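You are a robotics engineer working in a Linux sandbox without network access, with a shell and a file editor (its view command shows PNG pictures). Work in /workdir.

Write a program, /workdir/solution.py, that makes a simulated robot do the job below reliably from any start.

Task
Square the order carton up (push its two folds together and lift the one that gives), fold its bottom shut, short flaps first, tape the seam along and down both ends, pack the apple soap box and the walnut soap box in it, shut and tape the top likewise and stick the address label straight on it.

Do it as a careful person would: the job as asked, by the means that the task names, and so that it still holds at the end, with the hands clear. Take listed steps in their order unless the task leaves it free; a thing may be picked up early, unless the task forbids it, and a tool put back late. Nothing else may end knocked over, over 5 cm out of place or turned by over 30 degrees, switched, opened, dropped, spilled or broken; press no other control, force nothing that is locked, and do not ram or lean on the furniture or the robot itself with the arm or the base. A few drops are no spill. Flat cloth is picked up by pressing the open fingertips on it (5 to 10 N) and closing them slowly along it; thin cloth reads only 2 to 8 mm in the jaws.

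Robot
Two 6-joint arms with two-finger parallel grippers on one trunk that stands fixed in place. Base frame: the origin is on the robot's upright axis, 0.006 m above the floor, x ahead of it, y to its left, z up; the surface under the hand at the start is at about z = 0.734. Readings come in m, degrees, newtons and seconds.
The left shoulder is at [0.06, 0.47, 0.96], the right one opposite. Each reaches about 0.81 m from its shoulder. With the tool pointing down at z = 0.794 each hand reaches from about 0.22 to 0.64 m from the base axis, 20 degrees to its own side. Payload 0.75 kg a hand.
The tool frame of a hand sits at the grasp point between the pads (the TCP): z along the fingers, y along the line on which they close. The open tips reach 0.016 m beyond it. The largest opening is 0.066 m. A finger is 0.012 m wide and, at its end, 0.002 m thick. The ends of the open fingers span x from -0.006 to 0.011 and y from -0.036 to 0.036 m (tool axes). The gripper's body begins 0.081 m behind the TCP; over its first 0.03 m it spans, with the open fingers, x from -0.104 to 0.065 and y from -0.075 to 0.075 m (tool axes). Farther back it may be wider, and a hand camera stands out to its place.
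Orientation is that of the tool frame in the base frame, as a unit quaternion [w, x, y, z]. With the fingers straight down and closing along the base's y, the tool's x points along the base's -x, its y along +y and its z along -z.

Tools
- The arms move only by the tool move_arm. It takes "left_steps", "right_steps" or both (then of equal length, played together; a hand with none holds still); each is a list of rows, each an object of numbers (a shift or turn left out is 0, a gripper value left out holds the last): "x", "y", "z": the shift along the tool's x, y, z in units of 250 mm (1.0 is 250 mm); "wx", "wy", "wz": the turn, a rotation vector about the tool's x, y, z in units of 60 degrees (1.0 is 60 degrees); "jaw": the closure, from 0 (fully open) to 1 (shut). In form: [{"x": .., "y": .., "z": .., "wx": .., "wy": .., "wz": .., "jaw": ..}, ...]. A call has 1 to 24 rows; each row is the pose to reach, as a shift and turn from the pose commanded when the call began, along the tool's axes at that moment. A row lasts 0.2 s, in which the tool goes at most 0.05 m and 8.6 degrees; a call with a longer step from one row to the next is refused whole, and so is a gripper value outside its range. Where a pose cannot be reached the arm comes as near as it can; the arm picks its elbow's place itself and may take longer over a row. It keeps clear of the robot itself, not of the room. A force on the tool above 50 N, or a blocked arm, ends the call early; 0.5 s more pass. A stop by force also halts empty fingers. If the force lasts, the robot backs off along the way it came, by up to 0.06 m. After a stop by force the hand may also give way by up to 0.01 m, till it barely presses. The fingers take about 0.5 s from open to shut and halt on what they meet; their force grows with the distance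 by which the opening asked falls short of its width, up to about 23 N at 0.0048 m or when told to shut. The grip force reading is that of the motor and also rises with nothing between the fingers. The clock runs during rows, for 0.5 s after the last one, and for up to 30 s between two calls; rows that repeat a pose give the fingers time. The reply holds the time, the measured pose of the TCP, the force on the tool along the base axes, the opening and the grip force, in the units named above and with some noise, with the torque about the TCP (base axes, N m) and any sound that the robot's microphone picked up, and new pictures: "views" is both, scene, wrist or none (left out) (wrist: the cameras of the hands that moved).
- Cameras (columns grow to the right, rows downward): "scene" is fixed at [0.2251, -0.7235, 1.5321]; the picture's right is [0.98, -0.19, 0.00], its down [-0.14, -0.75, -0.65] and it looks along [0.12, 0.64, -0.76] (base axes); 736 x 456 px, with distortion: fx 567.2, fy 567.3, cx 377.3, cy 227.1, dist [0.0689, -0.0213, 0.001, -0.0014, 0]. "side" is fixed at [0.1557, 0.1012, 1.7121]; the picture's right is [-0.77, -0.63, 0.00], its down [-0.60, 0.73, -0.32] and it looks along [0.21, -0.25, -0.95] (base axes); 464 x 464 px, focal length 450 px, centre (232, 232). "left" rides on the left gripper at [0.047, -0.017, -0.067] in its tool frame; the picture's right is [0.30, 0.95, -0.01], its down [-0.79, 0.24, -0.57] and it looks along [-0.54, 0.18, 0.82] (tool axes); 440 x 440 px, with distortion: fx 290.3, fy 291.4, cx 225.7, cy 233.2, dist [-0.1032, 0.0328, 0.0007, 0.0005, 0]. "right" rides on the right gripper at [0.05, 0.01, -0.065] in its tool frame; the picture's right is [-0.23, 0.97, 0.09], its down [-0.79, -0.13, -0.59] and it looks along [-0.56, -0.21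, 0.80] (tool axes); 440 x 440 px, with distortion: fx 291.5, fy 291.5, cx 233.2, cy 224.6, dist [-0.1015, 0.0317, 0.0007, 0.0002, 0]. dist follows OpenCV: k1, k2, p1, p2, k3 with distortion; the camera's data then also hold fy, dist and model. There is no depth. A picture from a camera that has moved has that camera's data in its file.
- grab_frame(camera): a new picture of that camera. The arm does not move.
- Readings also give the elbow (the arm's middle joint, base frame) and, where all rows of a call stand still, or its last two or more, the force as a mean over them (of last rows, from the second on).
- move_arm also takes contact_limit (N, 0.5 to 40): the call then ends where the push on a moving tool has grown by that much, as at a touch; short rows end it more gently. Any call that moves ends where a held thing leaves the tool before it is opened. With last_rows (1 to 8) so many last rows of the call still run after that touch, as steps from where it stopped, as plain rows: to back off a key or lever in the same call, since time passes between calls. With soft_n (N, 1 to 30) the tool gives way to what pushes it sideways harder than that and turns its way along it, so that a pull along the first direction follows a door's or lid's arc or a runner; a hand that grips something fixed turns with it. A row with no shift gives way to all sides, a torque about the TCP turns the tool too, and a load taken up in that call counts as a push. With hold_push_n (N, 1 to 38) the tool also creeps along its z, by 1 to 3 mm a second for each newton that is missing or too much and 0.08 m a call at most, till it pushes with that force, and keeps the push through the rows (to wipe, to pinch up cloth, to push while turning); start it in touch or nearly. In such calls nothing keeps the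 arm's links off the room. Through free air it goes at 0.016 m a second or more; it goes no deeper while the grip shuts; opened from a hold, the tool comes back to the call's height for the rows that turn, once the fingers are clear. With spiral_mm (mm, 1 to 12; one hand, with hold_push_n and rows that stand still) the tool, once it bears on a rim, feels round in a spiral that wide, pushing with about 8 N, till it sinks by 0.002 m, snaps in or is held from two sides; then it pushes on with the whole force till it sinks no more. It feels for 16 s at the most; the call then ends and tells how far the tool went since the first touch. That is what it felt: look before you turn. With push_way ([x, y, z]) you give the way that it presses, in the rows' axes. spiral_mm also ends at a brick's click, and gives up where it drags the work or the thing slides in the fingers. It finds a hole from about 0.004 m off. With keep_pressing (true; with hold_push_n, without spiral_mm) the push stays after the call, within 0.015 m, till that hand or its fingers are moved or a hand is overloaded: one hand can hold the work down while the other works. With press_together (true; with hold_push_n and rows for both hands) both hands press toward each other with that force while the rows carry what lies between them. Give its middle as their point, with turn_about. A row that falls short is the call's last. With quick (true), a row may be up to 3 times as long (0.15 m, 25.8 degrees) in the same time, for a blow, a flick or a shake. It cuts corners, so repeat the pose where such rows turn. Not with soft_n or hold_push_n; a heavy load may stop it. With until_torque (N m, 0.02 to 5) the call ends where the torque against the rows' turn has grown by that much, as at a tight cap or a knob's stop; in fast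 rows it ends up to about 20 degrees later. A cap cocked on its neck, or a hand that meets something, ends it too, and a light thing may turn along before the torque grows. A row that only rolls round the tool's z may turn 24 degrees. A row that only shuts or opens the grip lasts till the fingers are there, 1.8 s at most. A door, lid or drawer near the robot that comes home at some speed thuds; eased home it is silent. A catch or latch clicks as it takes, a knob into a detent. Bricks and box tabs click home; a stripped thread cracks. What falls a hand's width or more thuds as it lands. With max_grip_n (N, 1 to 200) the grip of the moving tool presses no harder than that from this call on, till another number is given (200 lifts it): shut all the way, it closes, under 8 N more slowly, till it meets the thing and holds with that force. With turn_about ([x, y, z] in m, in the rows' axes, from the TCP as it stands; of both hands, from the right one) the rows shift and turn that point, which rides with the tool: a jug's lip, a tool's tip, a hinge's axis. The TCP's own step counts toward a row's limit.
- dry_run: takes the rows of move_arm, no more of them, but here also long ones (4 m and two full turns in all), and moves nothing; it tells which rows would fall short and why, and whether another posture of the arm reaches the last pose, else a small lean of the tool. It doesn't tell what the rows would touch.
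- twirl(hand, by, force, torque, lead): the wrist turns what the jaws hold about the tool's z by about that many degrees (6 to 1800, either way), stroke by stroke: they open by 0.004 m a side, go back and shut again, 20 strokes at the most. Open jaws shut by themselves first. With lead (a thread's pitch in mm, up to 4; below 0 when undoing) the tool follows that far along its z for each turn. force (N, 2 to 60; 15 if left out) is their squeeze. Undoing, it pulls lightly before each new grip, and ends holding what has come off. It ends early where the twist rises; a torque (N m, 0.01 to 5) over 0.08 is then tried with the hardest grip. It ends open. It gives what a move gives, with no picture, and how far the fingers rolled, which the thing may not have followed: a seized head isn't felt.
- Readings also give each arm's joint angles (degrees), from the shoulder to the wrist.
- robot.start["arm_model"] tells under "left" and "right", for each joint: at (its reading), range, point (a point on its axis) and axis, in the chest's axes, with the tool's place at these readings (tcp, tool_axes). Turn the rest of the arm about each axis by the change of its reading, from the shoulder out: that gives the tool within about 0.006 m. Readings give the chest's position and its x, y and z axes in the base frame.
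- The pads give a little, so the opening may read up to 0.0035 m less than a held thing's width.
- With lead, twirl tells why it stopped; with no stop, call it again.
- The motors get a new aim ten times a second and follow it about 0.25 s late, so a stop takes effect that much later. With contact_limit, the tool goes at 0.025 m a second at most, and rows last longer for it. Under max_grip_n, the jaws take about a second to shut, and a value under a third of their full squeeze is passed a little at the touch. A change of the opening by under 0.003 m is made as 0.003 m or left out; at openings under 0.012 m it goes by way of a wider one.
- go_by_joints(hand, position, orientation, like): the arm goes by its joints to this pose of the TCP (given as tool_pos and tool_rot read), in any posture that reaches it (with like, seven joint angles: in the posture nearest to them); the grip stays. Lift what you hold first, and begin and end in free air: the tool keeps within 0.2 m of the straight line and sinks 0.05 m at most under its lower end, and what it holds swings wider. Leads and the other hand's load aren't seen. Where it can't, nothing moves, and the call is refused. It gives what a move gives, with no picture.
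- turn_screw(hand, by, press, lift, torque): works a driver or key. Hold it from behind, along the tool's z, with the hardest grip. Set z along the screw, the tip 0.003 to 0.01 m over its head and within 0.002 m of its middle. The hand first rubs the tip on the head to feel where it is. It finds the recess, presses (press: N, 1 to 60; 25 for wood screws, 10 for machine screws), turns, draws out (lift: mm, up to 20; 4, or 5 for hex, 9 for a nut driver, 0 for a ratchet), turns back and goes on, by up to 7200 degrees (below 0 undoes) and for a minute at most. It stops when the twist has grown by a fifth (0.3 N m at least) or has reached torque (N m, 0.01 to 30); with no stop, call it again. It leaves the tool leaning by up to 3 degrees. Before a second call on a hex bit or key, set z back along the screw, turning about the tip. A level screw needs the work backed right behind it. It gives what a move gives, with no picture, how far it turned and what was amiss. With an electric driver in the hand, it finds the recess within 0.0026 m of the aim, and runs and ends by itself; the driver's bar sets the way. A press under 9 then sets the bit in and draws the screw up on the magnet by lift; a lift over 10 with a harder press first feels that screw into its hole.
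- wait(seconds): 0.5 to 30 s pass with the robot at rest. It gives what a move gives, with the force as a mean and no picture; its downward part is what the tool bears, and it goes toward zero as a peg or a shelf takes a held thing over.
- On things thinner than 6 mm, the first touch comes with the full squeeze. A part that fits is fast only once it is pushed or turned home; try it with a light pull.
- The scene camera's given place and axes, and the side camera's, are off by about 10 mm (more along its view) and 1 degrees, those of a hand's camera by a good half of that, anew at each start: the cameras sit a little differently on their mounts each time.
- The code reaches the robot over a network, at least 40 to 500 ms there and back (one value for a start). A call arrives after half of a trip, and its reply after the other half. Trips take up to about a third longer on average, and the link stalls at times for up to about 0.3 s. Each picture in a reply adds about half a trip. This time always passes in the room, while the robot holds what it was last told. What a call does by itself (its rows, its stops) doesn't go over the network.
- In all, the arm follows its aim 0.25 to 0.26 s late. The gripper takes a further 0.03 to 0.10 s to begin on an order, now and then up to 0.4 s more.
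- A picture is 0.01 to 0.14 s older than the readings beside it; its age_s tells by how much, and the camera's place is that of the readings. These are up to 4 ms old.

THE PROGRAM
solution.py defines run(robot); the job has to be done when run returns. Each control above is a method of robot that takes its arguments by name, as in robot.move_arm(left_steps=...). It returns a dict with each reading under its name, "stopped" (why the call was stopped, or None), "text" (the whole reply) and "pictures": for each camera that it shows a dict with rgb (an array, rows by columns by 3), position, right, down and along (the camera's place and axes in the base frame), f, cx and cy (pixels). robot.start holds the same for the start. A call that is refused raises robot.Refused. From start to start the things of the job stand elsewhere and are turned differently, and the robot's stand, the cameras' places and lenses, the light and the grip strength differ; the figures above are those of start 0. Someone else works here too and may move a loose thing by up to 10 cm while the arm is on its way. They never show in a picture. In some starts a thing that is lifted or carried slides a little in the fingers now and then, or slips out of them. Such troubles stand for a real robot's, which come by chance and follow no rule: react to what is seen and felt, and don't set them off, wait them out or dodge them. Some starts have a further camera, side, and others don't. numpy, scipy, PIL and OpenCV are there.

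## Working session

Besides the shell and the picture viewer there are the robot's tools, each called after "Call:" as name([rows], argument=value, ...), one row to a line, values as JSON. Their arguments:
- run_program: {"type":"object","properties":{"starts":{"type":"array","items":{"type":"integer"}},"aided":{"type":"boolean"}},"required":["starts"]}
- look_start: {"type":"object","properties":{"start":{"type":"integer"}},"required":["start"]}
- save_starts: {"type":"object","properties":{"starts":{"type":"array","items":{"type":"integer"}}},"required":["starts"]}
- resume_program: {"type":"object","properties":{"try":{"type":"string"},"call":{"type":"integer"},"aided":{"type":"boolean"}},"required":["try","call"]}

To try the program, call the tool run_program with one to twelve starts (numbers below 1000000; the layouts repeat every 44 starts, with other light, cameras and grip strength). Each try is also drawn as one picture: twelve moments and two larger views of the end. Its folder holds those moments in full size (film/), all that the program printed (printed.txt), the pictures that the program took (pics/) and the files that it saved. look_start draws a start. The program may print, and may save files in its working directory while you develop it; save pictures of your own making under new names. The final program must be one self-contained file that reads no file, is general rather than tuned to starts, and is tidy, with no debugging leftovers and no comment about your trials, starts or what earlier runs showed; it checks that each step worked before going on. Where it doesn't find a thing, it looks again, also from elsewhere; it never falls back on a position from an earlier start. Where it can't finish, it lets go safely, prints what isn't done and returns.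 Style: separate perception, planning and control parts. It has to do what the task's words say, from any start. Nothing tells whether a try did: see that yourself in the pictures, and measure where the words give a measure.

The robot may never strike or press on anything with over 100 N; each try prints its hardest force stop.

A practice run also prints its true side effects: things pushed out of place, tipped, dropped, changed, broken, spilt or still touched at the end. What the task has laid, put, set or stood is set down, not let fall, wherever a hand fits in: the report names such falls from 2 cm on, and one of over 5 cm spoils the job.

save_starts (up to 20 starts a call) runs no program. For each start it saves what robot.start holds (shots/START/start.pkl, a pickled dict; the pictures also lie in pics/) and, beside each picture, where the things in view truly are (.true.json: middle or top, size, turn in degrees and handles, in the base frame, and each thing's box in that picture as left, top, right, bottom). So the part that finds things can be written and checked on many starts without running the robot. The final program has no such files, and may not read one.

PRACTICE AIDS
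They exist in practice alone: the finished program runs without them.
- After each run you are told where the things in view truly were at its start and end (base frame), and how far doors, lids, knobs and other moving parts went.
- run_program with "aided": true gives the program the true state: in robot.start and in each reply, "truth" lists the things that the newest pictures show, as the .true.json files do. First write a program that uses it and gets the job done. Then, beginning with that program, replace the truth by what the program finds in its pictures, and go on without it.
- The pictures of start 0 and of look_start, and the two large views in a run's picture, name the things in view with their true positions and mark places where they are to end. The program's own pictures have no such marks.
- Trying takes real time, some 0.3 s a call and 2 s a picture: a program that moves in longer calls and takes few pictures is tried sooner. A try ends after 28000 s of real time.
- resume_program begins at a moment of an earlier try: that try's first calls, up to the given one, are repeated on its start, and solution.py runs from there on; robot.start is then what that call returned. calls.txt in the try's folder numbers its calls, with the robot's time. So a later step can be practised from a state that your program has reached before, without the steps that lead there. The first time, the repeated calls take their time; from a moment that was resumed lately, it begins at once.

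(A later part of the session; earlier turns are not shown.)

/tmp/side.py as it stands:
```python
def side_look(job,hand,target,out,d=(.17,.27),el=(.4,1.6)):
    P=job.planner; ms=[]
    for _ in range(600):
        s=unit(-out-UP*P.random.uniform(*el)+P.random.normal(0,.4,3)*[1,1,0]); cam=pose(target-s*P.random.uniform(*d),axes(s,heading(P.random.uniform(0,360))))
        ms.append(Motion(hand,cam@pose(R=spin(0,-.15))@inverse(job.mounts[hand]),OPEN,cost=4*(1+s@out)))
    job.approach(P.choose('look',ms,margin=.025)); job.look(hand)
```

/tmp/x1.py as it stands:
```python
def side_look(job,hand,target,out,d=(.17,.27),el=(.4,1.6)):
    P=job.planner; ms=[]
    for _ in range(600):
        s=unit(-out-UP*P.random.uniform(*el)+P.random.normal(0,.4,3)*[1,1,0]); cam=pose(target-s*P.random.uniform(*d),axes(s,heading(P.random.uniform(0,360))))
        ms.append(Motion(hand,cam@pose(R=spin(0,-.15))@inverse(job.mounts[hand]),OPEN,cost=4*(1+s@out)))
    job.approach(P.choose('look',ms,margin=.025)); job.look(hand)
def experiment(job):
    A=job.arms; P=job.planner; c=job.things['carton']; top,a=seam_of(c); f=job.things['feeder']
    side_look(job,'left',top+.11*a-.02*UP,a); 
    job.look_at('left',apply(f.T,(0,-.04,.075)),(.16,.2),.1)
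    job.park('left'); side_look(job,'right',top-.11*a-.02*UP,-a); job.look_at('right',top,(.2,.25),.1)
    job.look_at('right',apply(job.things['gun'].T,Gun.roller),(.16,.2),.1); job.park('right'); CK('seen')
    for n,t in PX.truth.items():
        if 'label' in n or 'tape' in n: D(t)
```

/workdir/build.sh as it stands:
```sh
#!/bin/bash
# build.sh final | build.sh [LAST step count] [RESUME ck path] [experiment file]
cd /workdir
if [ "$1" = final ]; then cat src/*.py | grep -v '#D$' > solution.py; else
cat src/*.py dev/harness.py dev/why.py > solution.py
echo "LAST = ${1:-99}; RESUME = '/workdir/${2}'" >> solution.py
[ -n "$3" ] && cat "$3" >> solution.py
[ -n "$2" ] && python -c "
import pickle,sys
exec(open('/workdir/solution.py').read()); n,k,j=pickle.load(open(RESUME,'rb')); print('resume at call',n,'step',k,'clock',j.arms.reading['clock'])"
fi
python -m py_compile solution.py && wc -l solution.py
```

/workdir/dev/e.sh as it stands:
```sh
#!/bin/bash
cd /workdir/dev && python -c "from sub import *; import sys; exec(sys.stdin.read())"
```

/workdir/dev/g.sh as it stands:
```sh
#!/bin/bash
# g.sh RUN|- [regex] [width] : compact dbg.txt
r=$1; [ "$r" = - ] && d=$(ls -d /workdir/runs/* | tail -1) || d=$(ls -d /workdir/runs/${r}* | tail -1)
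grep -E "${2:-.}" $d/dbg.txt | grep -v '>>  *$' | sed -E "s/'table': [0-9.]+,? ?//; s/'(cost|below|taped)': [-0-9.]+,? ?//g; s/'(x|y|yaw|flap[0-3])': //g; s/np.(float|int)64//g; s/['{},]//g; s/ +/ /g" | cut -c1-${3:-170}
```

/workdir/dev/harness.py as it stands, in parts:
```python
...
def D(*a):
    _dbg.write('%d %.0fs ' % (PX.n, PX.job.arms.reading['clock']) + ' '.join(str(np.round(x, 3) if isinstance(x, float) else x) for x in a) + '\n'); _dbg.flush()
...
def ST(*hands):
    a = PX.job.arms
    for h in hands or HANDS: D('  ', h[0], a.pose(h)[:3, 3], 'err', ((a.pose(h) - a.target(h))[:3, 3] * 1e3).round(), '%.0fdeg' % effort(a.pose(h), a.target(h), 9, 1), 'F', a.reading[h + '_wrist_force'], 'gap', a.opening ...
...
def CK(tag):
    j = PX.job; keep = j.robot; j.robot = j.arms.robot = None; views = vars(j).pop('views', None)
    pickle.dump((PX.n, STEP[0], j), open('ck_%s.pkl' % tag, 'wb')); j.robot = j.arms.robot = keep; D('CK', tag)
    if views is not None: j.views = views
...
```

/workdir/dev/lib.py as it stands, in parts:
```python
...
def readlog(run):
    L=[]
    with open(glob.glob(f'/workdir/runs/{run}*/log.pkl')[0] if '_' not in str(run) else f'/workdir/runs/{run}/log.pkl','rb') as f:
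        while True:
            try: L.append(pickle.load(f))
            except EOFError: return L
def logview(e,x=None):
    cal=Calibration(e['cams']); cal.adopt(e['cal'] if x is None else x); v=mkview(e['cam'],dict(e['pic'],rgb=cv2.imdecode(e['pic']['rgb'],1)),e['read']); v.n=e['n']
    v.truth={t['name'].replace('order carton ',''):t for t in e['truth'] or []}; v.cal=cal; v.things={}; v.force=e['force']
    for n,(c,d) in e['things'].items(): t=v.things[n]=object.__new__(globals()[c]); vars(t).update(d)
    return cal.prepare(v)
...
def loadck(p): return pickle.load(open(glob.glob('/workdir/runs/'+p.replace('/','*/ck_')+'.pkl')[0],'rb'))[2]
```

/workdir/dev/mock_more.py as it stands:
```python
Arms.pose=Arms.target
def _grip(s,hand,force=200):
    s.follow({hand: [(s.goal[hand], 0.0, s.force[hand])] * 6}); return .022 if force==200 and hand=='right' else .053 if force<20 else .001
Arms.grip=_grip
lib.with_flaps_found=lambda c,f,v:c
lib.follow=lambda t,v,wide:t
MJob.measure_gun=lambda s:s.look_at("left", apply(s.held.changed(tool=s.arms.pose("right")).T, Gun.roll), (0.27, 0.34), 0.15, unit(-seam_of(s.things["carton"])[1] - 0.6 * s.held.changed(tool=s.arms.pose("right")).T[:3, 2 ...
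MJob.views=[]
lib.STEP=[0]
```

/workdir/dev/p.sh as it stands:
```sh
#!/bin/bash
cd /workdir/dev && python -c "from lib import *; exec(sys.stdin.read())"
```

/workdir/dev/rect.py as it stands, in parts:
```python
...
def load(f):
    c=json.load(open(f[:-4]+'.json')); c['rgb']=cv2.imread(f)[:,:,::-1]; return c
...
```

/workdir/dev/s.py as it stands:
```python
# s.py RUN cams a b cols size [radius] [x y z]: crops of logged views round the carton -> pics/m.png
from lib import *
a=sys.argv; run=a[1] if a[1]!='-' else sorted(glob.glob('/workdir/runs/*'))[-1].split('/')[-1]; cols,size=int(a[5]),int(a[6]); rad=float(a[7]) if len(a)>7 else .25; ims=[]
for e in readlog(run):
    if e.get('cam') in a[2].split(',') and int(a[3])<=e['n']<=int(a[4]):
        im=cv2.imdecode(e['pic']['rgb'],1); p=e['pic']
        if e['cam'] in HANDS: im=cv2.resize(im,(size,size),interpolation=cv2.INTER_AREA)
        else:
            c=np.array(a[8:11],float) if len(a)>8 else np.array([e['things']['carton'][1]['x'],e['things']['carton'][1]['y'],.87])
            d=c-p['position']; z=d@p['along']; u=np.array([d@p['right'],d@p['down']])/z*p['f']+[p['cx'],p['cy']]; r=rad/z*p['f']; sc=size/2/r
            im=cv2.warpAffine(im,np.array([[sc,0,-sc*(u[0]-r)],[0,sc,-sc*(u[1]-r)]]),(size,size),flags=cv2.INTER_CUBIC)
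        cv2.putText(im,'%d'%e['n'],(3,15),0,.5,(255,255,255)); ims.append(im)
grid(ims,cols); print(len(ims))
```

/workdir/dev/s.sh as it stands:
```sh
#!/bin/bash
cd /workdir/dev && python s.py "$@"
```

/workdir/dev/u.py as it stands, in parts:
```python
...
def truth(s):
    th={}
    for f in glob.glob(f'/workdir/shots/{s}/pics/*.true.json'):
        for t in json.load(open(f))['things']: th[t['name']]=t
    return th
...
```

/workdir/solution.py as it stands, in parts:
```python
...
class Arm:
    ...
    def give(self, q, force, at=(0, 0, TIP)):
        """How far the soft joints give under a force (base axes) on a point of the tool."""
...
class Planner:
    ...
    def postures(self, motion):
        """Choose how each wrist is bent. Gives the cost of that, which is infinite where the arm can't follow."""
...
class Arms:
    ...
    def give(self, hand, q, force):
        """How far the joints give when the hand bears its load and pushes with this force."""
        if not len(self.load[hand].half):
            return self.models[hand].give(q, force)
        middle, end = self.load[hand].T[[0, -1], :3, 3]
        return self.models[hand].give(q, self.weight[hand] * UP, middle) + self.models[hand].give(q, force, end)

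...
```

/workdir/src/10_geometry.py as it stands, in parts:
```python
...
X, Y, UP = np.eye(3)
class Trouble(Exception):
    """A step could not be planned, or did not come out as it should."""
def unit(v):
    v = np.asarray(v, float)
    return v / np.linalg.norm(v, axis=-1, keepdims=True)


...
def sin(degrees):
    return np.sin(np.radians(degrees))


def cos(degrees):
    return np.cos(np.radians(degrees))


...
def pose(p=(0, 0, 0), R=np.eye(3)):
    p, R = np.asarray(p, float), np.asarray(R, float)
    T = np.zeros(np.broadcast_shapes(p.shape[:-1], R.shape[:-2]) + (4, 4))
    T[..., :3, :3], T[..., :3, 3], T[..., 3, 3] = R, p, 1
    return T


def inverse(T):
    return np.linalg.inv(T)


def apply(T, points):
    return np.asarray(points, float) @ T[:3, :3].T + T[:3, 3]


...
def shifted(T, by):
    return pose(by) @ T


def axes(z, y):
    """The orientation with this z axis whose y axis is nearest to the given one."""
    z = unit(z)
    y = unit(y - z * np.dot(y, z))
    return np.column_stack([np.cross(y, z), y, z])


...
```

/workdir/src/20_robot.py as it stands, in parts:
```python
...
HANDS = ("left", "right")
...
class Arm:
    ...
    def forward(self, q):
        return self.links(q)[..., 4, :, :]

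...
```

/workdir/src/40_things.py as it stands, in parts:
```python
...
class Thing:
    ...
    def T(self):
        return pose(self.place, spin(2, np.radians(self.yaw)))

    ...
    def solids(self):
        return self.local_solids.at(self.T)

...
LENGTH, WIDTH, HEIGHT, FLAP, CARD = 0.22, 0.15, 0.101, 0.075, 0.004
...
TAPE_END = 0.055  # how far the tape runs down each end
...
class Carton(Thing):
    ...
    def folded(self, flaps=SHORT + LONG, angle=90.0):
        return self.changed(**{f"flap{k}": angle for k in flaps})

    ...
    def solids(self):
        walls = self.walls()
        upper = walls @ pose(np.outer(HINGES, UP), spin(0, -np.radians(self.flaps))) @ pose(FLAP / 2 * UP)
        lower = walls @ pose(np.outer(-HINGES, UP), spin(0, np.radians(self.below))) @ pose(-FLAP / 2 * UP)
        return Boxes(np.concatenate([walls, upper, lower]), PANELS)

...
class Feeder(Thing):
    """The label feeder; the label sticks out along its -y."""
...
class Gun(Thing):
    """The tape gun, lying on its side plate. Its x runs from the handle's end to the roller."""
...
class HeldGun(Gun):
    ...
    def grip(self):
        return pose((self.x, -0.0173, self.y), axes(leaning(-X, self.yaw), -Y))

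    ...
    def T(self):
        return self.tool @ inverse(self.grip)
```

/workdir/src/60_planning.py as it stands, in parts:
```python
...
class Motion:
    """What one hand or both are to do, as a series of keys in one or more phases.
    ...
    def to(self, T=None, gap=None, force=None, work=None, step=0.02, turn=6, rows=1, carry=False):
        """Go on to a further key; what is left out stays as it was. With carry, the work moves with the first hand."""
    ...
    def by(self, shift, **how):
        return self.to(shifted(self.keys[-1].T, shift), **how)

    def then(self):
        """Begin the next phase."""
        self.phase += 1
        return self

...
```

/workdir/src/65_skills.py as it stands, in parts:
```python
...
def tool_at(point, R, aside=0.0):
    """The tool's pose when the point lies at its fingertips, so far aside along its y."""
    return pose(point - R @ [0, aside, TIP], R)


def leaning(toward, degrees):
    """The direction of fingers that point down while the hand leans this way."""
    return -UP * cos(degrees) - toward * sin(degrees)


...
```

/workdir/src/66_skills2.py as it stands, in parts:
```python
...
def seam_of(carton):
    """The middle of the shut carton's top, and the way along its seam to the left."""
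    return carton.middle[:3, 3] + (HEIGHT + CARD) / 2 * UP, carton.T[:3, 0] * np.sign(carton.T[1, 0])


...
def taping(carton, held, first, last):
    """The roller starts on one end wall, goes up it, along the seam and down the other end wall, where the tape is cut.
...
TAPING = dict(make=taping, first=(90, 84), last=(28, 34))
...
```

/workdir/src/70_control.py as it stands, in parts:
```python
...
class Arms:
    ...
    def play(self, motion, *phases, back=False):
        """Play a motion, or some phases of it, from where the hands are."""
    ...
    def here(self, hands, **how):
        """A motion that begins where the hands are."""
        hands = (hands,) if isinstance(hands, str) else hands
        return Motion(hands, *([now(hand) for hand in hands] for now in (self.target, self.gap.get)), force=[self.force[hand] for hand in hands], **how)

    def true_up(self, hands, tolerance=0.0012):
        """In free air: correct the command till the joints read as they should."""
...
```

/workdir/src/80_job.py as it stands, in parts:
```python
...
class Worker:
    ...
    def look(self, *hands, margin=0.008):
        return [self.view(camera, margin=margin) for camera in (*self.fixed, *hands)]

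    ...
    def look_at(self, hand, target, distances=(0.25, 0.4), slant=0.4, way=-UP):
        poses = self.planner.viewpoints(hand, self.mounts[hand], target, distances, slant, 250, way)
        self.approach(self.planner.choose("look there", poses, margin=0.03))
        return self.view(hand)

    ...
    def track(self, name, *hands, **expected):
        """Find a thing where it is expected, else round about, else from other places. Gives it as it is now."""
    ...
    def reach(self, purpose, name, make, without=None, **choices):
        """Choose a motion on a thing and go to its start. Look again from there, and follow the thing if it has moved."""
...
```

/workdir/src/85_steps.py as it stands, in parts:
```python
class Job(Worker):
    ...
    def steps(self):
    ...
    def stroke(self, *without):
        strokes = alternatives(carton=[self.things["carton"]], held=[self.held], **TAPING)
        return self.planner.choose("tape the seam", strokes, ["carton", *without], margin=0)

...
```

```bash
cd /workdir && dev/g.sh 062 . 220 | sed -n '/take the tape gun/,$p' | head -40; dev/p.sh <<'EOF'
job=loadck('062/11'); c=job.things['carton']; top,a=seam_of(c); held=job.held; print(vars(held).keys(), held.x,held.y,held.yaw)
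for e in readlog('062_start3'):
    if 'call' in e and 692<=e['n']<=708:
        r=e['read']; q=np.radians(np.delete(r['right_joint angles'],2)); T=job.arms.models['right'].forward(q)@inverse(held.grip); p=apply(T,Gun.roller)-top
        print(e['n'],'along %.0f up %.0f side %.0f'%(p@a*1e3,p[2]*1e3,p@np.cross(UP,a)*1e3),'slope %.0f'%np.degrees(np.arctan2(-T[2,0],-T[:3,0]@a)), r['right_wrist_force'], r.get('heard'))
m=taping(c,held,90,28); T=m.keys[0].T; n=0
for k in m.keys:
    n=(n if k is m.keys[0] or k.phase==ph or k.phase!=2 else 0)+len(steps(T,k.T,k.step,k.turn,k.rows)); T=k.T; ph=k.phase; p=apply(T[0]@inverse(held.grip),Gun.roller)-top; print(ph,n,round(p@a*1e3),round(p[2]*1e3),end=' | ')
EOF
```

```text
662 858s take the tape gun 0.513
666 863s see gun 0.52 -0.515 4.2 agr [(0.0 0) (0.79 119) (0.79 127)] res 0.75 err [-2. -1. 1.] 0.2
681 889s held -0.04 0.028 41.173 [array([ 0.71 89. ]) array([ 0.82 12. ]) array([0. 0.])] 1.0
681 889s true middle [ 2. 2. -0.]
681 889s hold the flaps down along: 0.065 aside: 0 lean: 25 swing: 0 roll: 1 0.315
685 894s see carton 0.422 -0.096 138.7 corner: 93.2 54.6 97.1 53.3 89.6 agr [(0.6 105) (0.72 195) (0.5 182)] res 0.76 err [ 1. -1. 1.] -0.3
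691 900s see carton 0.42 -0.098 139.2 corner: 93.9 90.0 87.0 90.7 89.8 agr [(0.57 77) (0.61 177) (0.36 71)] res 0.81 err [-1. -1. 1.] 0.2
693 902s ! rip snap rip rip
694 908s ! rip rip rip
697 912s >> Ktf=90 ftf=90 ltf=93 lw=88 rtf=92 (order ca [0.468 -0.035 0.79] -41.0 90) (red tape [0.458 -0.132 0.999] -28.0 91)
704 923s ! rip rip
705 928s ! rip rip snap
706 934s ! rip rip rip
707 939s ! rip
711 948s ! snap
722 969s see gun 0.522 -0.511 9.8 agr [(0.61 7) (0.79 132) (0.68 133)] res 0.89 err [-2. -1. 1.] -0.2
726 976s see carton 0.419 -0.094 138.2 corner: 94.4 90.0 87.0 90.7 89.8 agr [(0.57 329) (0.55 257)] res 0.78 err [-2. 2. 1.] -0.8
726 976s CK 11
dict_keys(['x', 'y', 'yaw', 'tool']) -0.04016478663136185 0.02785263298691843 41.173283382610514
692 along -162 up -54 side -3 slope 90 [-7.5, -1.2, -3.9] None
693 along -73 up 17 side -10 slope 97 [5.8, 2.7, -3.3] rip, snap, rip, rip
694 along -13 up 16 side 1 slope 87 [5.8, 2.9, 8.7] rip, rip, rip
698 along -12 up 16 side 1 slope 87 [5.0, 2.0, 8.0] None
699 along -12 up 16 side 1 slope 87 [5.5, 2.0, 8.1] None
700 along -12 up 16 side 1 slope 87 [4.5, 2.4, 8.4] None
701 along -12 up 16 side 1 slope 87 [5.4, 2.6, 8.2] None
702 along -12 up 16 side 1 slope 87 [4.8, 2.2, 7.7] None
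703 along -12 up 16 side 1 slope 87 [5.0, 3.3, 8.5] None
704 along 44 up 3 side -2 slope 48 [0.3, -6.2, 11.7] rip, rip
705 along 90 up 2 side 4 slope 23 [-0.8, 0.9, 0.9] rip, rip, snap
706 along 71 up -4 side -15 slope 42 [2.0, -5.9, 10.1] rip, rip, rip
707 along 140 up 8 side 4 slope 55 [1.3, 1.7, -8.7] rip
708 along 140 up 8 side 4 slope 55 [0.3, 1.2, -8.4] None
0 1 -157 -55 | 0 5 -127 -55 | 0 9 -127 -55 | 0 11 -127 -55 | 1 16 -127 -27 | 1 21 -127 0 | 1 23 -125 6 | 1 25 -120 11 | 1 27 -114 12 | 1 32 -83 12 | 1 37 -51 12 | 1 42 -20 12 | 2 5 -6 3 | 2 10 8 -3 | 2 15 23 -7 | 2 20 38 -8 | 2 25 55 -6 | 2 30 73 -2 | 2 35 92 4 | 2 40 114 12 | 2 42 120 11 | 2 44 125 6 | 2 46 127 0 | 2 51 127 -28 | 2 56 127 -55 | 3 59 126 -56 | 3 62 127 -55 | 3 66 127 -56 | 3 70 129 -55 | 4 74 149 -55 | 4 76 149 -25 | 4 78 149 5 | 
```

```bash
cd /workdir && sed -n '/^def taping/,/^TAP\|^def [a-su-z]/p' runs/056_start3/solution.py | head -40; dev/p.sh <<'EOF'
job=loadck('062/11'); held=job.held
for run in ('056_start3','058_start3'):
  L=readlog(run); c=[logview(e) for e in L if 'cam' in e][0].things['carton']; top,a=seam_of(c)
  for e in L:
    if 'call' in e and 'right' in e['hands']:
        r=e['read']; q=np.radians(np.delete(r['right_joint angles'],2)); T=job.arms.models['right'].forward(q)@inverse(held.grip); p=apply(T,Gun.roller)-top
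        if abs(p).max()<.2: print(e['n'],'%.0f %.0f %.0f'%(p@a*1e3,p[2]*1e3,p@np.cross(UP,a)*1e3),'sl %.0f'%np.degrees(np.arctan2(-T[2,0],-T[:3,0]@a)), r.get('heard') or '',end=' | ')
  print()
c=job.things['carton']; top,a=seam_of(c); m=taping(c,held,90,28); job.planner.postures(m); M=job.arms.models['right']; at=apply(inverse(held.grip),Gun.roller); B=np.array([a,UP,np.cross(UP,a)])
for i in (1,5,8,11,15,19,24):
    q=m.q[0][i]; C=np.array([(apply(M.forward(q+1.15*M.give(q,.1*f,at)),at)-apply(M.forward(q),at))@B.T*1e4 for f in B]); print(i,np.degrees(q).round(),C.round(1).tolist())
EOF
```

```text
def taping(carton, grip, first, last):
    """The roller starts on one end wall, goes up it, along the seam and down the other end wall, where the tape is cut.

    The handle's slope (from level and ahead) goes from first to last.
    Phases: onto the wall; up and along a part of the seam; on and down; cut; off.
    """
    (top, ahead), end = seam_of(carton), LENGTH / 2 + CARD

    def key(along, down, facing, slope, press=0.0, pull=0.0, clear=0.0):
        def direction(degrees):
            return cos(degrees) * ahead + sin(degrees) * UP

        R = axes(np.cross(UP, ahead), direction(slope + 90))
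        gun = pose(top + along * ahead - down * UP + (0.0125 + clear) * direction(facing) - R @ Gun.roller, R)
        return dict(T=gun @ grip, force=pull * direction(facing - 90) - press * direction(facing), work=carton.solids())

    motion = Motion("right", gap=0, **key(-end, TAPE_END, 180, first, clear=0.03))
    motion.load["right"] = Gun.local_solids.at(inverse(grip))
    motion.to(**key(-end, TAPE_END, 180, first), step=0.008).to(**key(-end, TAPE_END, 180, first, 5), rows=4).to(rows=2).then()
    motion.to(**key(-end, 0, 180, first, 5, 2), step=0.006)
    for facing in (150, 120, 90):
        motion.to(**key(-end, 0, facing, first, 5, 2), rows=2)
    motion.to(**key(-0.02, 0, 90, 85, 7, 2), step=0.008).then().to(**key(end, 0, 90, last, 7, 2), step=0.008)
    for facing in (60, 30, 0):
        motion.to(**key(end, 0, facing, last, 5, 2), rows=2)
    motion.to(**key(end, TAPE_END, 0, last, 5, 2), step=0.006).then()
    motion.to(**key(end, TAPE_END, 0, 42, 5), turn=2).then()
    return motion.to(**key(end, TAPE_END, 0, 42, clear=0.015), step=0.005).by(0.06 * UP)


# ======================================================================================
# Control
# ======================================================================================

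ROW_NAMES, ROW_UNITS = ("x", "y", "z", "wx", "wy", "wz"), np.repeat([0.25, np.pi / 3], 3)


class Slipped(Trouble):
    """What a hand held has left it."""

311 -155 -58 2 sl 90  | 312 -161 -54 -0 sl 90  | 313 -161 -56 3 sl 90  | 314 -157 -57 3 sl 90  | 315 -128 -56 2 sl 90  | 319 -123 -56 3 sl 91  | 323 -109 14 -6 sl 94 rip, rip | 327 -71 15 -1 sl 97 rip | 331 -69 13 3 sl 91  | 335 -8 14 6 sl 87 rip, rip | 351 9 14 -3 sl 70 rip | 355 32 4 -3 sl 54  | 359 74 0 4 sl 42 rip, rip | 363 138 -13 9 sl 34 rip | 367 128 -13 9 sl 31  | 371 124 -28 7 sl 28 rip | 375 123 -53 7 sl 28 rip | 379 122 -54 8 sl 34  | 383 118 -47 5 sl 39  | 387 135 -51 4 sl 40  | 391 136 -22 4 sl 41  | 395 137 8 3 sl 41  | 
379 122 -58 9 sl 35  | 381 121 -55 8 sl 42  | 383 120 -55 8 sl 46 snap | 385 121 -54 7 sl 50  | 387 123 -53 7 sl 53  | 389 124 -49 7 sl 57  | 391 127 -47 5 sl 62  | 393 130 -45 4 sl 67  | 395 135 -42 3 sl 73  | 
1 [ 25.  16. 100.  44.  26. -59.] [[11.6, 0.3, -1.1], [0.3, 2.8, -2.1], [-1.1, -2.1, 2.8]]
5 [ 25.  12.  95.  32.  33. -45.] [[11.7, 0.4, -1.3], [0.4, 3.0, -2.1], [-1.3, -2.1, 3.1]]
8 [ 26.  11.  94.  29.  33. -41.] [[11.7, 0.5, -1.3], [0.4, 3.0, -2.1], [-1.3, -2.1, 3.1]]
11 [ 43.   5. 102.  -1.  25.  -7.] [[10.8, 0.2, -0.8], [0.2, 3.1, -2.4], [-0.8, -2.4, 3.4]]
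15 [ 74.  15.  99. -70.  45.  54.] [[10.6, -2.3, -0.7], [-2.3, 3.8, -1.8], [-0.7, -1.8, 2.7]]
19 [ 94.  41.  72. -80.  76.  46.] [[7.4, -2.6, -0.3], [-2.6, 6.7, -1.5], [-0.3, -1.5, 3.4]]
24 [ 95.  49.  70. -81.  75.  52.] [[7.5, -2.4, -0.4], [-2.4, 6.6, -1.7], [-0.4, -1.7, 3.7]]
```

```bash
cd /workdir
dev/e.sh <<'EOF'
cut(66,'def taping(','TAPING = dict','''def taping(carton, held, first, last, pull=1.2):
    """The roller starts on one end wall, goes up it, along the seam and down the other end wall, where the tape is cut.

    The handle's slope (from level and ahead) goes from first to last; pull is the force that unwinds the tape. The arm
    is so soft that the roller would leap over the edges, were it not eased off there.
    Phases: onto the wall; up it; along a part of the seam; to its end and over the edge; down; cut; off.
    """
    (top, ahead), end, grip, solids = seam_of(carton), LENGTH / 2 + CARD, held.grip, carton.folded().solids()

    def key(along, down, facing, slope, press=0.0, drag=pull, clear=0.0):
        def direction(degrees):
            return cos(degrees) * ahead + sin(degrees) * UP

        R = axes(np.cross(UP, ahead), direction(slope + 90))
        gun = pose(top + along * ahead - down * UP + (0.0125 + clear) * direction(facing) - R @ Gun.roller, R)
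        return dict(T=gun @ grip, force=drag * direction(facing - 90) - press * direction(facing), work=solids)

    motion = Motion("right", gap=0, **key(-end, TAPE_END, 180, first, 0, 0, 0.03), cost=0.1 * (abs(first - 90) + abs(last - 28)))
    motion.load["right"] = held.solids()
    motion.to(**key(-end, TAPE_END, 180, first, 0, 0), step=0.008).to(**key(-end, TAPE_END, 180, first, 4, 0), rows=5).to(rows=2).then()
    motion.to(**key(-end, 0.012, 180, first, 4), step=0.006).to(**key(-end, 0.003, 180, first, 1.5), rows=5)
    motion.to(**key(-end, 0, 135, first, 0.7), rows=5).then().to(**key(-end, 0, 90, first, 3), rows=4)
    motion.to(**key(0.012 - end, 0, 90, first, 6), rows=4).to(**key(-0.02, 0, 90, 85, 6), step=0.008).then()
    for part in np.arange(1, 9) / 8:
        motion.to(**key(-0.02 + part * (end + 0.005), 0, 90, 85 + part * (last - 85), 5.5 - part), rows=3)
    motion.to(**key(end, 0, 90, last, 2), rows=5).to(**key(end, 0, 45, last, 1), rows=4).then()
    motion.to(**key(end, 0.003, 0, last, 0.5), rows=5).to(**key(end, 0.012, 0, last, 2), rows=4)
    motion.to(**key(end, 0.022, 0, last, 4.5), rows=4).to(**key(end, TAPE_END, 0, last, 4.5), step=0.006).then()
    for slope in (35, 42, 49, 56):
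        motion.to(**key(end, TAPE_END, 0, slope, 4.5, 0), turn=2)
    return motion.then().to(**key(end, TAPE_END, 0, 56, 0, 0, 0.022), step=0.005).by(0.06 * UP)


''')
sub(85,'''    def tape(self):''','''    def roll(self, stroke, *phases):
        """Play phases of the taping stroke, pulling harder where the roller falls behind."""
        for phase in phases:
            for attempt in range(5):
                motion = taping(**stroke.choice)
                keys = [key for key in motion.keys if key.phase == phase]
                motion.keys = keys[-1:] if attempt else keys
                self.arms.play(motion)
                before, wanted, now = (apply(T @ inverse(self.held.grip), Gun.roller) for T in (keys[-2].T[0], keys[-1].T[0], self.arms.pose("right")))
                behind = (wanted - now) @ unit(wanted - before)
                top, a = seam_of(self.things["carton"]); D("  roller", phase, (np.array([a, UP, np.cross(UP, a)]) @ (now - top) * 1e3).round(), "behind", behind, "pull", stroke.choice["pull"])  #D
                if behind < 0.005:
                    break
                stroke.choice["pull"] += min(100 * behind, 2)
            else:
                raise Trouble("the tape gun's roller doesn't get on")

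    def tape(self):''')
sub(85,'held=[self.held], **TAPING','held=[self.held], pull=[1.2], **TAPING')
sub(85,'''        self.arms.play(stroke, 0, 1)
''','''        self.arms.play(stroke, 0)
        self.roll(stroke, 1, 2)
''')
sub(85,'''        self.arms.play(stroke, 2, 3, 4)
''','''        self.roll(stroke, 3, 4)
        self.arms.play(stroke, 5)
        self.arms.play(stroke, 6)
''')
sub(66,'''def flipped(carton):''','''PINCH = 0.014  # how much of the label's length is between the fingers


def taking_label(feeder, hand, tilt, roll):
    """The fingers, tilted down from level, come round the label's free end from the front. Phases: in; up."""
    out = -feeder.T[:3, 1]
    pinch = tool_at(apply(feeder.T, (0, Feeder.label_front + PINCH, Feeder.top + 0.001)), axes(leaning(out, 90 - tilt), roll * UP))
    motion = Motion(hand, shifted(pinch, 0.03 * out), 0.03, feeder.solids()[:1], cost=0.02 * tilt)
    return motion.to(pinch, step=0.006).then().by(0.1 * UP, gap=0, step=0.006)


def flipped(carton):''')
EOF
cat /tmp/side.py > /tmp/x1.py; cat >> /tmp/x1.py <<'EOF'
SHOW=['address label','label feeder']
def LB():
    t=PX.truth.get('address label'); D('  label',t['centre'],t['size'],t.get('yaw'),t.get('tilt'),t.get('foot_top_z'),'address label' in PX.fresh)
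def experiment(job):
    A=job.arms; P=job.planner; c=job.things['carton']; top,a=seam_of(c); f=job.things['feeder']
    job.look_at('left',apply(f.T,(0,-.04,.075)),(.2,.3),.2); job.track('feeder','left')
    m=job.reach('take the label','feeder',taking_label,hand=['left'],tilt=(25,),roll=(1,-1)); f=job.things['feeder']
    job.look_at('right',apply(f.T,(0,-.04,.11)),(.2,.4),.2,unit(f.T[:3,0]*-1-.45*UP))
    A.play(m,0); A.true_up(['left']); job.look(*HANDS); LB(); CK('at')
    D(A.grip('left')); job.look(*HANDS); LB(); ST('left')
    for dz in (.01,.02,.03,.04):
        A.play(A.here('left').by(dz*UP,step=.005)); job.look(*HANDS); LB(); ST('left')
    CK('up')
EOF
./build.sh 11 runs/062_start3/ck_11.pkl /tmp/x1.py
```

```text
resume at call 726 step 11 clock 976.4
2318 solution.py
```

Call:
resume_program(try="062_start3", call=726, aided=true)

```text
start 3: the program ran to its end; ended at 981 s after 5 calls; force stops 0; side effects: none; picture: runs/064_start3/film.png
truly, at the start (base frame, m): order carton middle [0.403, -0.085, 0.739], turned -82.0 degrees; apple soap box middle [0.366, 0.352, 0.752], turned -157.0 degrees; order carton inside top [0.359, -0.091, 0.816], turned -82.0 degrees; walnut soap box middle [0.364, 0.217, 0.752], turned 119.0 degrees; address label middle [0.533, 0.14, 0.813], turned -75.0 degrees; order carton left bottom flap middle [0.314, -0.062, 0.746], turned to 0.0 degrees (shut 90.0, open 0.0); order carton left wall middle [0.398, -0.05, 0.746], turned to 2.0 degrees (shut 90.0, open 0.0); order carton front bottom flap middle [0.316, -0.098, 0.739], turned to 0.0 degrees (shut 90.0, open 0.0); order carton left top flap middle [0.482, -0.038, 0.746], turned to 0.0 degrees (shut 90.0, open 0.0); order carton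 front top flap middle [0.491, -0.072, 0.739], turned to 0.0 degrees (shut 90.0, open 0.0); order carton back bottom flap middle [0.337, -0.246, 0.748], turned to 0.0 degrees (shut 90.0, open 0.0); order carton back wall middle [0.425, -0.233, 0.748], turned to 178.0 degrees (shut 90.0, open 0.0); label feeder middle [0.558, 0.146, 0.775], turned -75.0 degrees; order carton right bottom flap middle [0.346, -0.28, 0.742], turned to -0.0 degrees (shut 90.0, open 0.0); order carton right wall middle [0.43, -0.268, 0.742], turned to 2.0 degrees (shut 90.0, open 0.0); order carton back top flap middle [0.513, -0.22, 0.748], turned to 0.0 degrees (shut 90.0, open 0.0)
truly, at the end (base frame, m): order carton middle [0.468, -0.035, 0.79], turned -41.0 degrees; address label middle [0.533, 0.14, 0.813], turned -75.0 degrees; label feeder middle [0.558, 0.146, 0.775], turned -75.0 degrees; order carton front top flap middle [0.443, -0.063, 0.84], turned to 90.4 degrees (shut 90.0, open 0.0); order carton left top flap middle [0.365, -0.045, 0.835], turned to 92.7 degrees (shut 90.0, open 0.0); order carton left wall middle [0.335, -0.021, 0.79], turned to 87.5 degrees (shut 90.0, open 0.0); order carton back top flap middle [0.396, -0.126, 0.84], turned to 90.4 degrees (shut 90.0, open 0.0); order carton right top flap middle [0.474, -0.144, 0.835], turned to 92.5 degrees (shut 90.0, open 0.0); order carton right wall middle [0.503, -0.169, 0.79], turned to 87.5 degrees (shut 90.0, open 0.0); order carton back wall middle [0.371, -0.154, 0.79], turned to 92.5 degrees (shut 90.0, open 0.0); red tape gun middle [0.524, -0.51, 0.766], turned 10.0 degrees
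truly, parts that move: order carton left bottom flap turns from 90 (shut) to 0 (open) degrees: 0 at the start, 0 to 0 on the way, 0 at the end; order carton left wall turns from 90 (shut) to 0 (open) degrees: 2 at the start, 2 to 87.5 on the way, 87.5 at the end; order carton front bottom flap turns from 90 (shut) to 0 (open) degrees: 0 at the start, 0 to 0 on the way, 0 at the end; order carton left top flap turns from 90 (shut) to 0 (open) degrees: 0 at the start, 0 to 92.7 on the way, 92.7 at the end; order carton front top flap turns from 90 (shut) to 0 (open) degrees: 0 at the start, 0 to 90.4 on the way, 90.4 at the end; order carton back bottom flap turns from 90 (shut) to 0 (open) degrees: 0 at the start, 0 to 0 on the way, 0 at the end; order carton back wall turns from 90 (shut) to 0 (open) degrees: 178 at the start, 92.5 to 178 on the way, 92.5 at the end; order carton right bottom flap turns from 90 (shut) to 0 (open) degrees: -0 at the start, -0 to -0 on the way, -0 at the end
FAILED in step 11 Trouble('no way to take the label')
clock 981 calls 731 cpu 1
```

```bash
cd /workdir && dev/g.sh - . 200; dev/s.sh - left,right 735 9999 4 440
```

```text
731 981s see feeder 0.558 0.146 -74.9 agr [(0.75 167) (0.84 91) (0.59 93)] res 1.00 err [-0. 0. 1.] 0.1
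731 981s WHY take the label [(l d405-carton p0 1) (l cam-carton p0 1)]
731 981s Traceback (most recent call last):
 File "solution.py" line 2240 in run
 if experiment in globals(): experiment(job)
 ~~~~~~~~~~^^^^^
 File "solution.py" line 2312 in experiment
 m=job.reach(take the labelfeedertaking_labelhand=[left]tilt=(25)roll=(1-1)); f=job.things[feeder]
 File "solution.py" line 1821 in reach
 motion = self.planner.choose(purpose self.planner.options(name before make **choices) [name] if without is None else without)
 File "solution.py" line 2273 in choose
 try: return _choose(s purpose motions without margin)
 ~~~~~~~^^^^^^^^^^^^^^^^^^^^^^^^^^^^^^^^^^^^^^
 File "solution.py" line 1103 in choose
 raise Trouble("no way to " + purpose)
sol.Trouble: no way to take the labelTraceback (most recent call last):
  File "/workdir/dev/s.py", line 13, in <module>
    grid(ims,cols); print(len(ims))
    ~~~~^^^^^^^^^^
  File "/workdir/dev/lib.py", line 16, in grid
    h=max(i.shape[0] for i in ims); w=max(i.shape[1] for i in ims); W=np.zeros((h*((len(ims)+cols-1)//cols),w*cols,3),np.uint8)
ValueError: max() iterable argument is empty
```

View /workdir/pics/m.png

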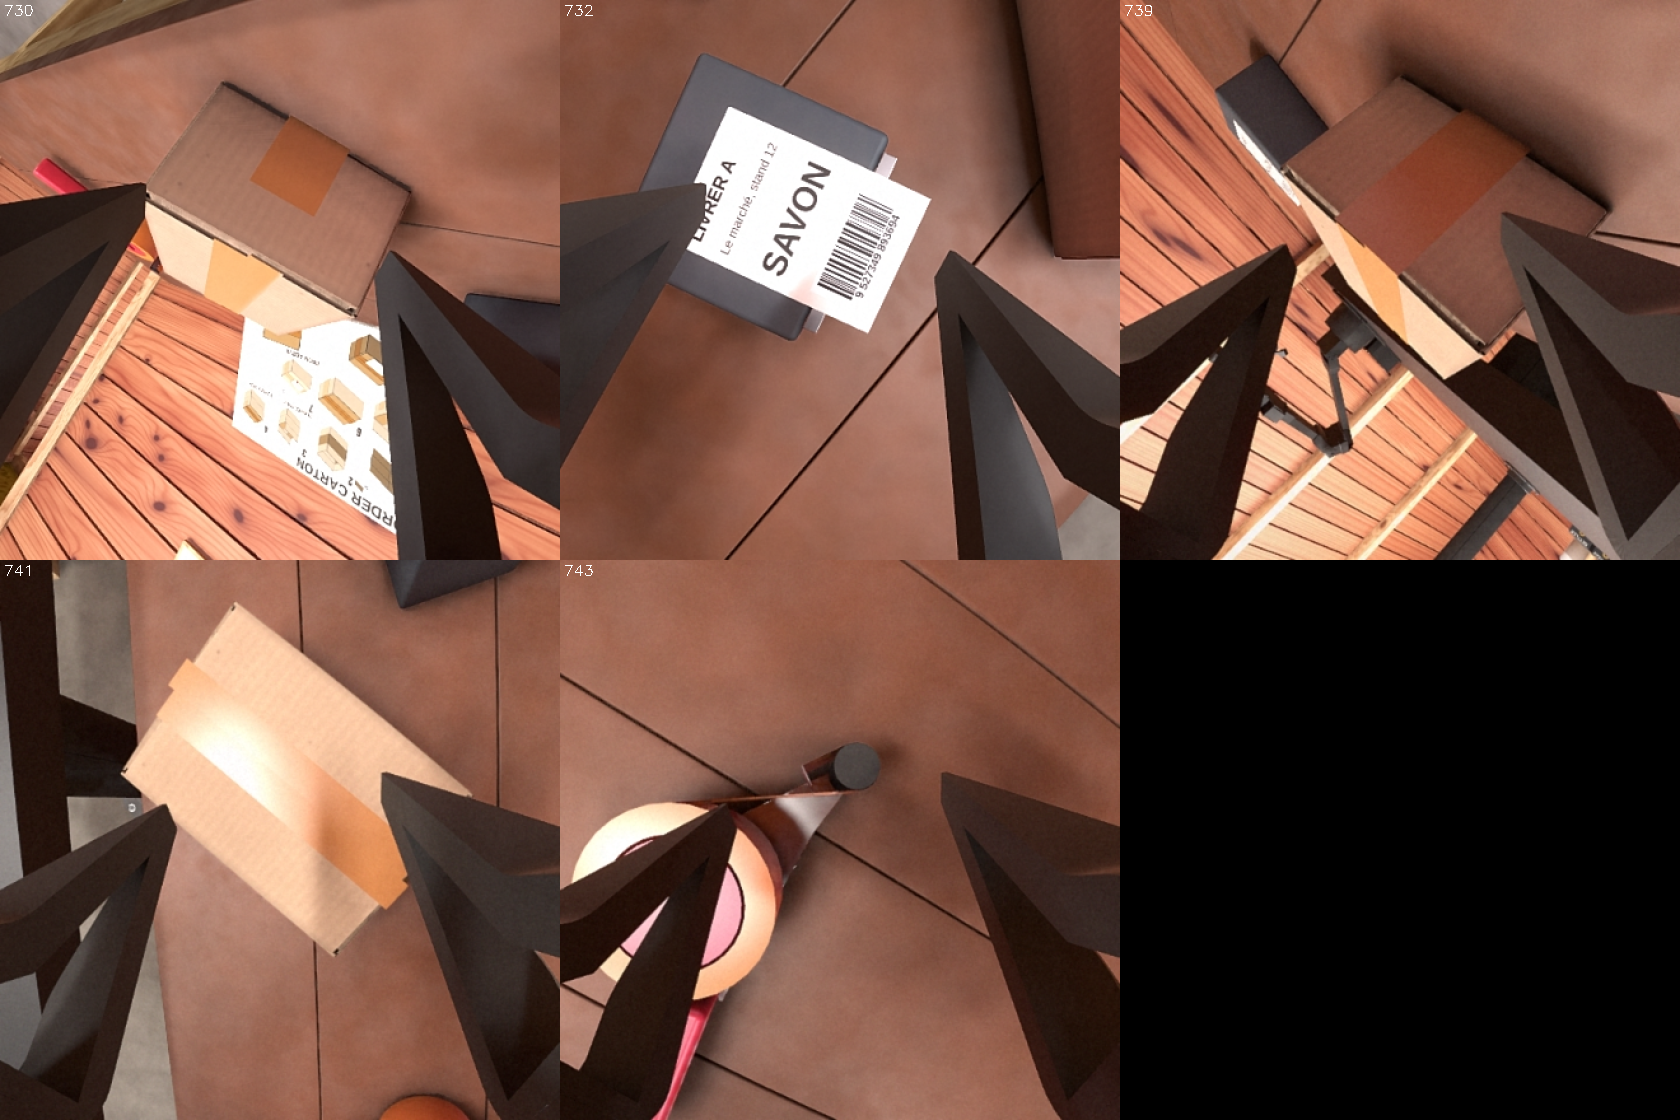

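```bash
cd /workdir && cat dev/mock.py dev/mockbot.py dev/why.py /tmp/pre.py
```

```text
from mockbot import *
from multiprocessing import Pool
import traceback,lib
LL=pickle.load(open('/workdir/dev/layouts.pkl','rb'))
class MJob(Job):
    def look(s,*h,**k): return []
    def view(s,c,*a,**k): return Job.view(s,c,*a,**k) if a else None
    def track(s,name,*h,**e): s.things[name]=s.things[name].changed(**e); return s.things[name]
    def survey(s):
        for n in SEARCHES: s.things[n]=SEARCHES[n][0].changed(**dict(zip(('x','y','yaw','table'),LL[s.s][n])))
        s.planner.table_edge=pose((min(t.solids().corners()[...,0].min() for t in s.things.values())-.01,0,0)); s.park(*HANDS)
exec(open('/workdir/dev/mock_more.py').read())
def one(a):
    s,first,last=a; L=[]; t0=time.time(); lib.D=lambda *x:L.append(' '.join(str(list(y.values()) if isinstance(y,dict) else np.round(y,2) if isinstance(y,(float,list,np.ndarray)) else y) for y in x))
    if first:
        try: j=pickle.load(open(f'/tmp/mock_{s}_{first}.pkl','rb'))
        except FileNotFoundError: return f'{s} no state'
    else: j=MJob(Bot(s)); j.s=s
    try:
        for k,(w,step) in list(enumerate(j.steps()))[first:last]:
            import os
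            if os.path.exists(f'/tmp/mock_{s}_{k+1}.pkl'): os.remove(f'/tmp/mock_{s}_{k+1}.pkl')
            step(); pickle.dump(j,open(f'/tmp/mock_{s}_{k+1}.pkl','wb'))
    except Trouble as e: L.append('TROUBLE '+str(e))
    except Exception: L.append(traceback.format_exc())
    if os.environ.get('G'): L=[l for l in L if re.search(os.environ['G']+'|TROUBLE|Trace',l)]
    return f'{s:2d} {j.robot.d["clock"]:.0f}s cpu{time.time()-t0:.0f} '+' | '.join(L).replace("'","").replace('np.float64','')
if __name__=='__main__':
    import os; first,last=map(int,sys.argv[1:3])
    for r in Pool(2).imap(one,[(s,first,last) for s in (list(map(int,sys.argv[3:])) or range(40))]): print(r)
from lib import *
import lib
class Bot:
    class Refused(Exception): pass
    def __init__(s,n):
        s.d=dict(start(n),text='',stopped=None); s.start=dict(s.d); s.n=0; s.grip={h:0 for h in HANDS}
        s.q={h:np.radians(np.delete(s.d[h+'_joint angles'],2)) for h in HANDS}; s.aim={h:Arm(h).forward(s.q[h]) for h in HANDS}
    def put(s,h,T):
        A=Arm(h); q=min((A.backward(T,f) for f in(0,1)),key=lambda q:abs(q-s.q[h]).sum())
        assert np.isfinite(q).all() and (q>LIMITS[:,0]).all() and (q<LIMITS[:,1]).all(),(h,np.degrees(q))
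        s.q[h]=q=np.clip(s.q[h],q+A.lag(q,np.ones(6)),q+A.lag(q,-np.ones(6))); T=A.forward(q)
        s.d.update({h+'_tool_pos':list(T[:3,3]),h+'_tool_rot':np.roll(Rotation.from_matrix(T[:3,:3]).as_quat(),1),h+'_joint angles':list(np.insert(np.degrees(q),2,0))})
    def move_arm(s,**k):
        s.n+=1
        for h in HANDS:
            T0=s.aim[h]
            for r in k.get(h+'_steps',[]):
                T=T0@untwist(np.array([r[a] for a in ROW_NAMES])*ROW_UNITS); assert effort(s.aim[h],T,.05,8.6)<=1; s.aim[h]=T; s.put(h,T); n=len(k[h+'_steps']); s.d[h+'_finger_gap']=max(OPEN*(1-r['jaw']),s.grip[h])
        s.d['clock']+=.2*n+.7
        return dict(s.d)
    def go_by_joints(s,hand,position,orientation,like): s.aim[hand]=pose(position,Rotation.from_quat(np.roll(orientation,-1)).as_matrix()); s.d['clock']+=.8; return dict(s.d)
    def grab_frame(s,camera): return dict(s.d)
    def wait(s,seconds): s.d['clock']+=seconds; return dict(s.d)
for f in('D','TR','ST','CK','CMP','DRAW'): setattr(lib,f,lambda *a,**k:None)
if __name__=='__main__':
    for s in map(int,sys.argv[1:]):
        b=Bot(s); j=Job(b); t0=time.time(); j.calibration.rough=lambda c,v:c; j.calibration.improve=lambda t,*a:t
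        j.calibrate(); print(s,b.d['clock'],time.time()-t0); j.survey(); print(s,b.d['clock'],time.time()-t0)
from collections import Counter
PARTS = 'motor rail d405 bracket cam'.split()
def why1(P, m, without=(), margin=0.005):
    if not np.isfinite(P.postures(m)):
        for k, h in enumerate(m.hands):
            qs = [P.arms.models[h].backward(m.series('T')[:, k], f) for f in (0, 1)]; q = max(qs, key=lambda q: (headroom(q) > 3).sum()); r = headroom(q); i = r.argmin()
            if r[i] <= 3: return h[0] + (' reach' if not np.isfinite(q[i]).all() or q[i, 2] < .48 else ' j%d' % np.minimum(q[i] - LIMITS[:, 0], LIMITS[:, 1] - q[i]).argmin()) + ' p%d' % m.keys[i].phase
        return 'jump'
    obs = {n: t.solids() for n, t in P.things.items() if n not in without}; obs.update(stand=STAND, room=ROOM_WALLS); g = m.series('gap'); W = []
    for k, h in enumerate(m.hands):
        ld = m.load.get(h, P.arms.load[h]); l0 = Boxes() if len(m.keys[0].work.half) else ld; whole, body = (P.arms.models[h].boxes(m.q[k], g[:, k], t, ld if t else l0) for t in (1, 0)); W.append(whole)
        for n, o, b, mg in [(n, o, whole, margin) for n, o in obs.items()] + [('table', Boxes.spanning((0, 1, -1.2, 1, 0.5, P.things["carton"].table)), body, margin), ('work', m.work(), body, 0)] + [(o, P.arms.boxes(o), body, margin) for o in HANDS if o not in (*m.hands, *without)]:
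            c = b.clearance(o)
            if c.min() < mg:
                j = np.argmin([b[i:i + 1].clearance(o).min() for i in range(len(b.half))]); nf = 8 if b is whole else 4
                return '%s %s-%s p%d' % (h[0], (PARTS + ['finger'] * nf + ['load'] * len((ld if b is whole else l0).half) + ['upper'] * 2 + ['fore'] * 3 + ['wrist'])[j], n, m.keys[c.argmin()].phase)
    if len(W) == 2 and W[0].clearance(W[1]).min() - .005 < margin: return 'arms p%d' % m.keys[W[0].clearance(W[1]).argmin()].phase
    for n, o in obs.items():
        c = m.work().clearance(o, .03)
        if c.min() < min(.008, c[0] - .002): return 'work-%s p%d' % (n, m.keys[c.argmin()].phase)
    return 'ok'
def why(P, motions, without=(), margin=0.005): return Counter(why1(P, m, without, margin) for m in motions).most_common(30)
_choose = Planner.choose
def choose(s, purpose, motions, without=(), margin=0.005):
    motions = list(motions)
    try: return _choose(s, purpose, motions, without, margin)
    except Trouble: D('WHY', purpose, str(why(s, motions[::len(motions) // 150 + 1], without, margin)[:5])); raise
Planner.choose = choose
_options = Planner.options
def whyalone(P, make, name, thing, styles, **c): return [why(P, alternatives(make, thing, styles=[{h: s} for s in styles], **{k: v[:2] for k, v in c.items()}), (name, *HANDS)) for h in HANDS]
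def options(s, name, thing, make, **c):
    L = list(_options(s, name, thing, make, **c))
    if not L and 'styles' in c and sys._getframe(1).f_code.co_name == 'reach': D('WHY alone', str([w[:4] for w in whyalone(s, make, name, thing, **c)]))
    return L
Planner.options = options
def WHYST(st, P, carton, goal, way):
    if not os.environ.get('WHY'): return '-'
    for c, sk in [(goal, s) for s in st.skills] + [(carton, dict(way, goal=[goal]))]:
        if st.cost(P, c, [sk]) == np.inf:
            sk = dict(sk); make = sk.pop('make'); L = list(_options(P, 'carton', c, make, **sk))
            return make.__name__ + str(why(P, L, ('carton', *HANDS))[:3] if L else [w[:3] for w in whyalone(P, make, 'carton', c, **sk) if 'ok' not in dict(w)])
_route = Planner.route
def route(s, hand, goal, gap, **k):
    try: return _route(s, hand, goal, gap, **k)
    except Trouble:
        for q in (s.arms.goal[hand], goal):
            b = s.arms.models[hand].boxes(q, gap, load=s.arms.load[hand]); obs = {n: t.solids() for n, t in s.things.items()}; obs.update(stand=STAND, other=s.arms.boxes(OTHER[hand]))
            D('WHY route', np.degrees(q).round(), str({n: round(float(b.clearance(o)), 3) for n, o in obs.items() if b.clearance(o) < .04}))
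        if os.environ.get('WHY'): pickle.dump((s, hand, goal, gap), open('/tmp/route.pkl', 'wb'))
        raise
Planner.route = route
j=loadck('051/3'); P=j.planner
for n in list(j.things):
    if n!='carton': del j.things[n]
j.arms.boxes=lambda h:Boxes()
XY=((.36,-.02),(.36,-.08),(.42,-.08),(.36,-.14),(.42,-.14))
def table(f,azs=(105,120,135,150,165),w=16):
  for az in azs: print(' ',az,*[('%-'+str(w)+'s')%'/'.join(f(Carton(x,y,az,.738).changed(below=b)) for b in (0,90)) for x,y in XY])
def cost(ms):
    m=P.best(ms,['carton']); return '%.1f'%m.cost if m else '-'
SHUT=dict(flap0=90,flap1=90,flap2=90,flap3=90)
```

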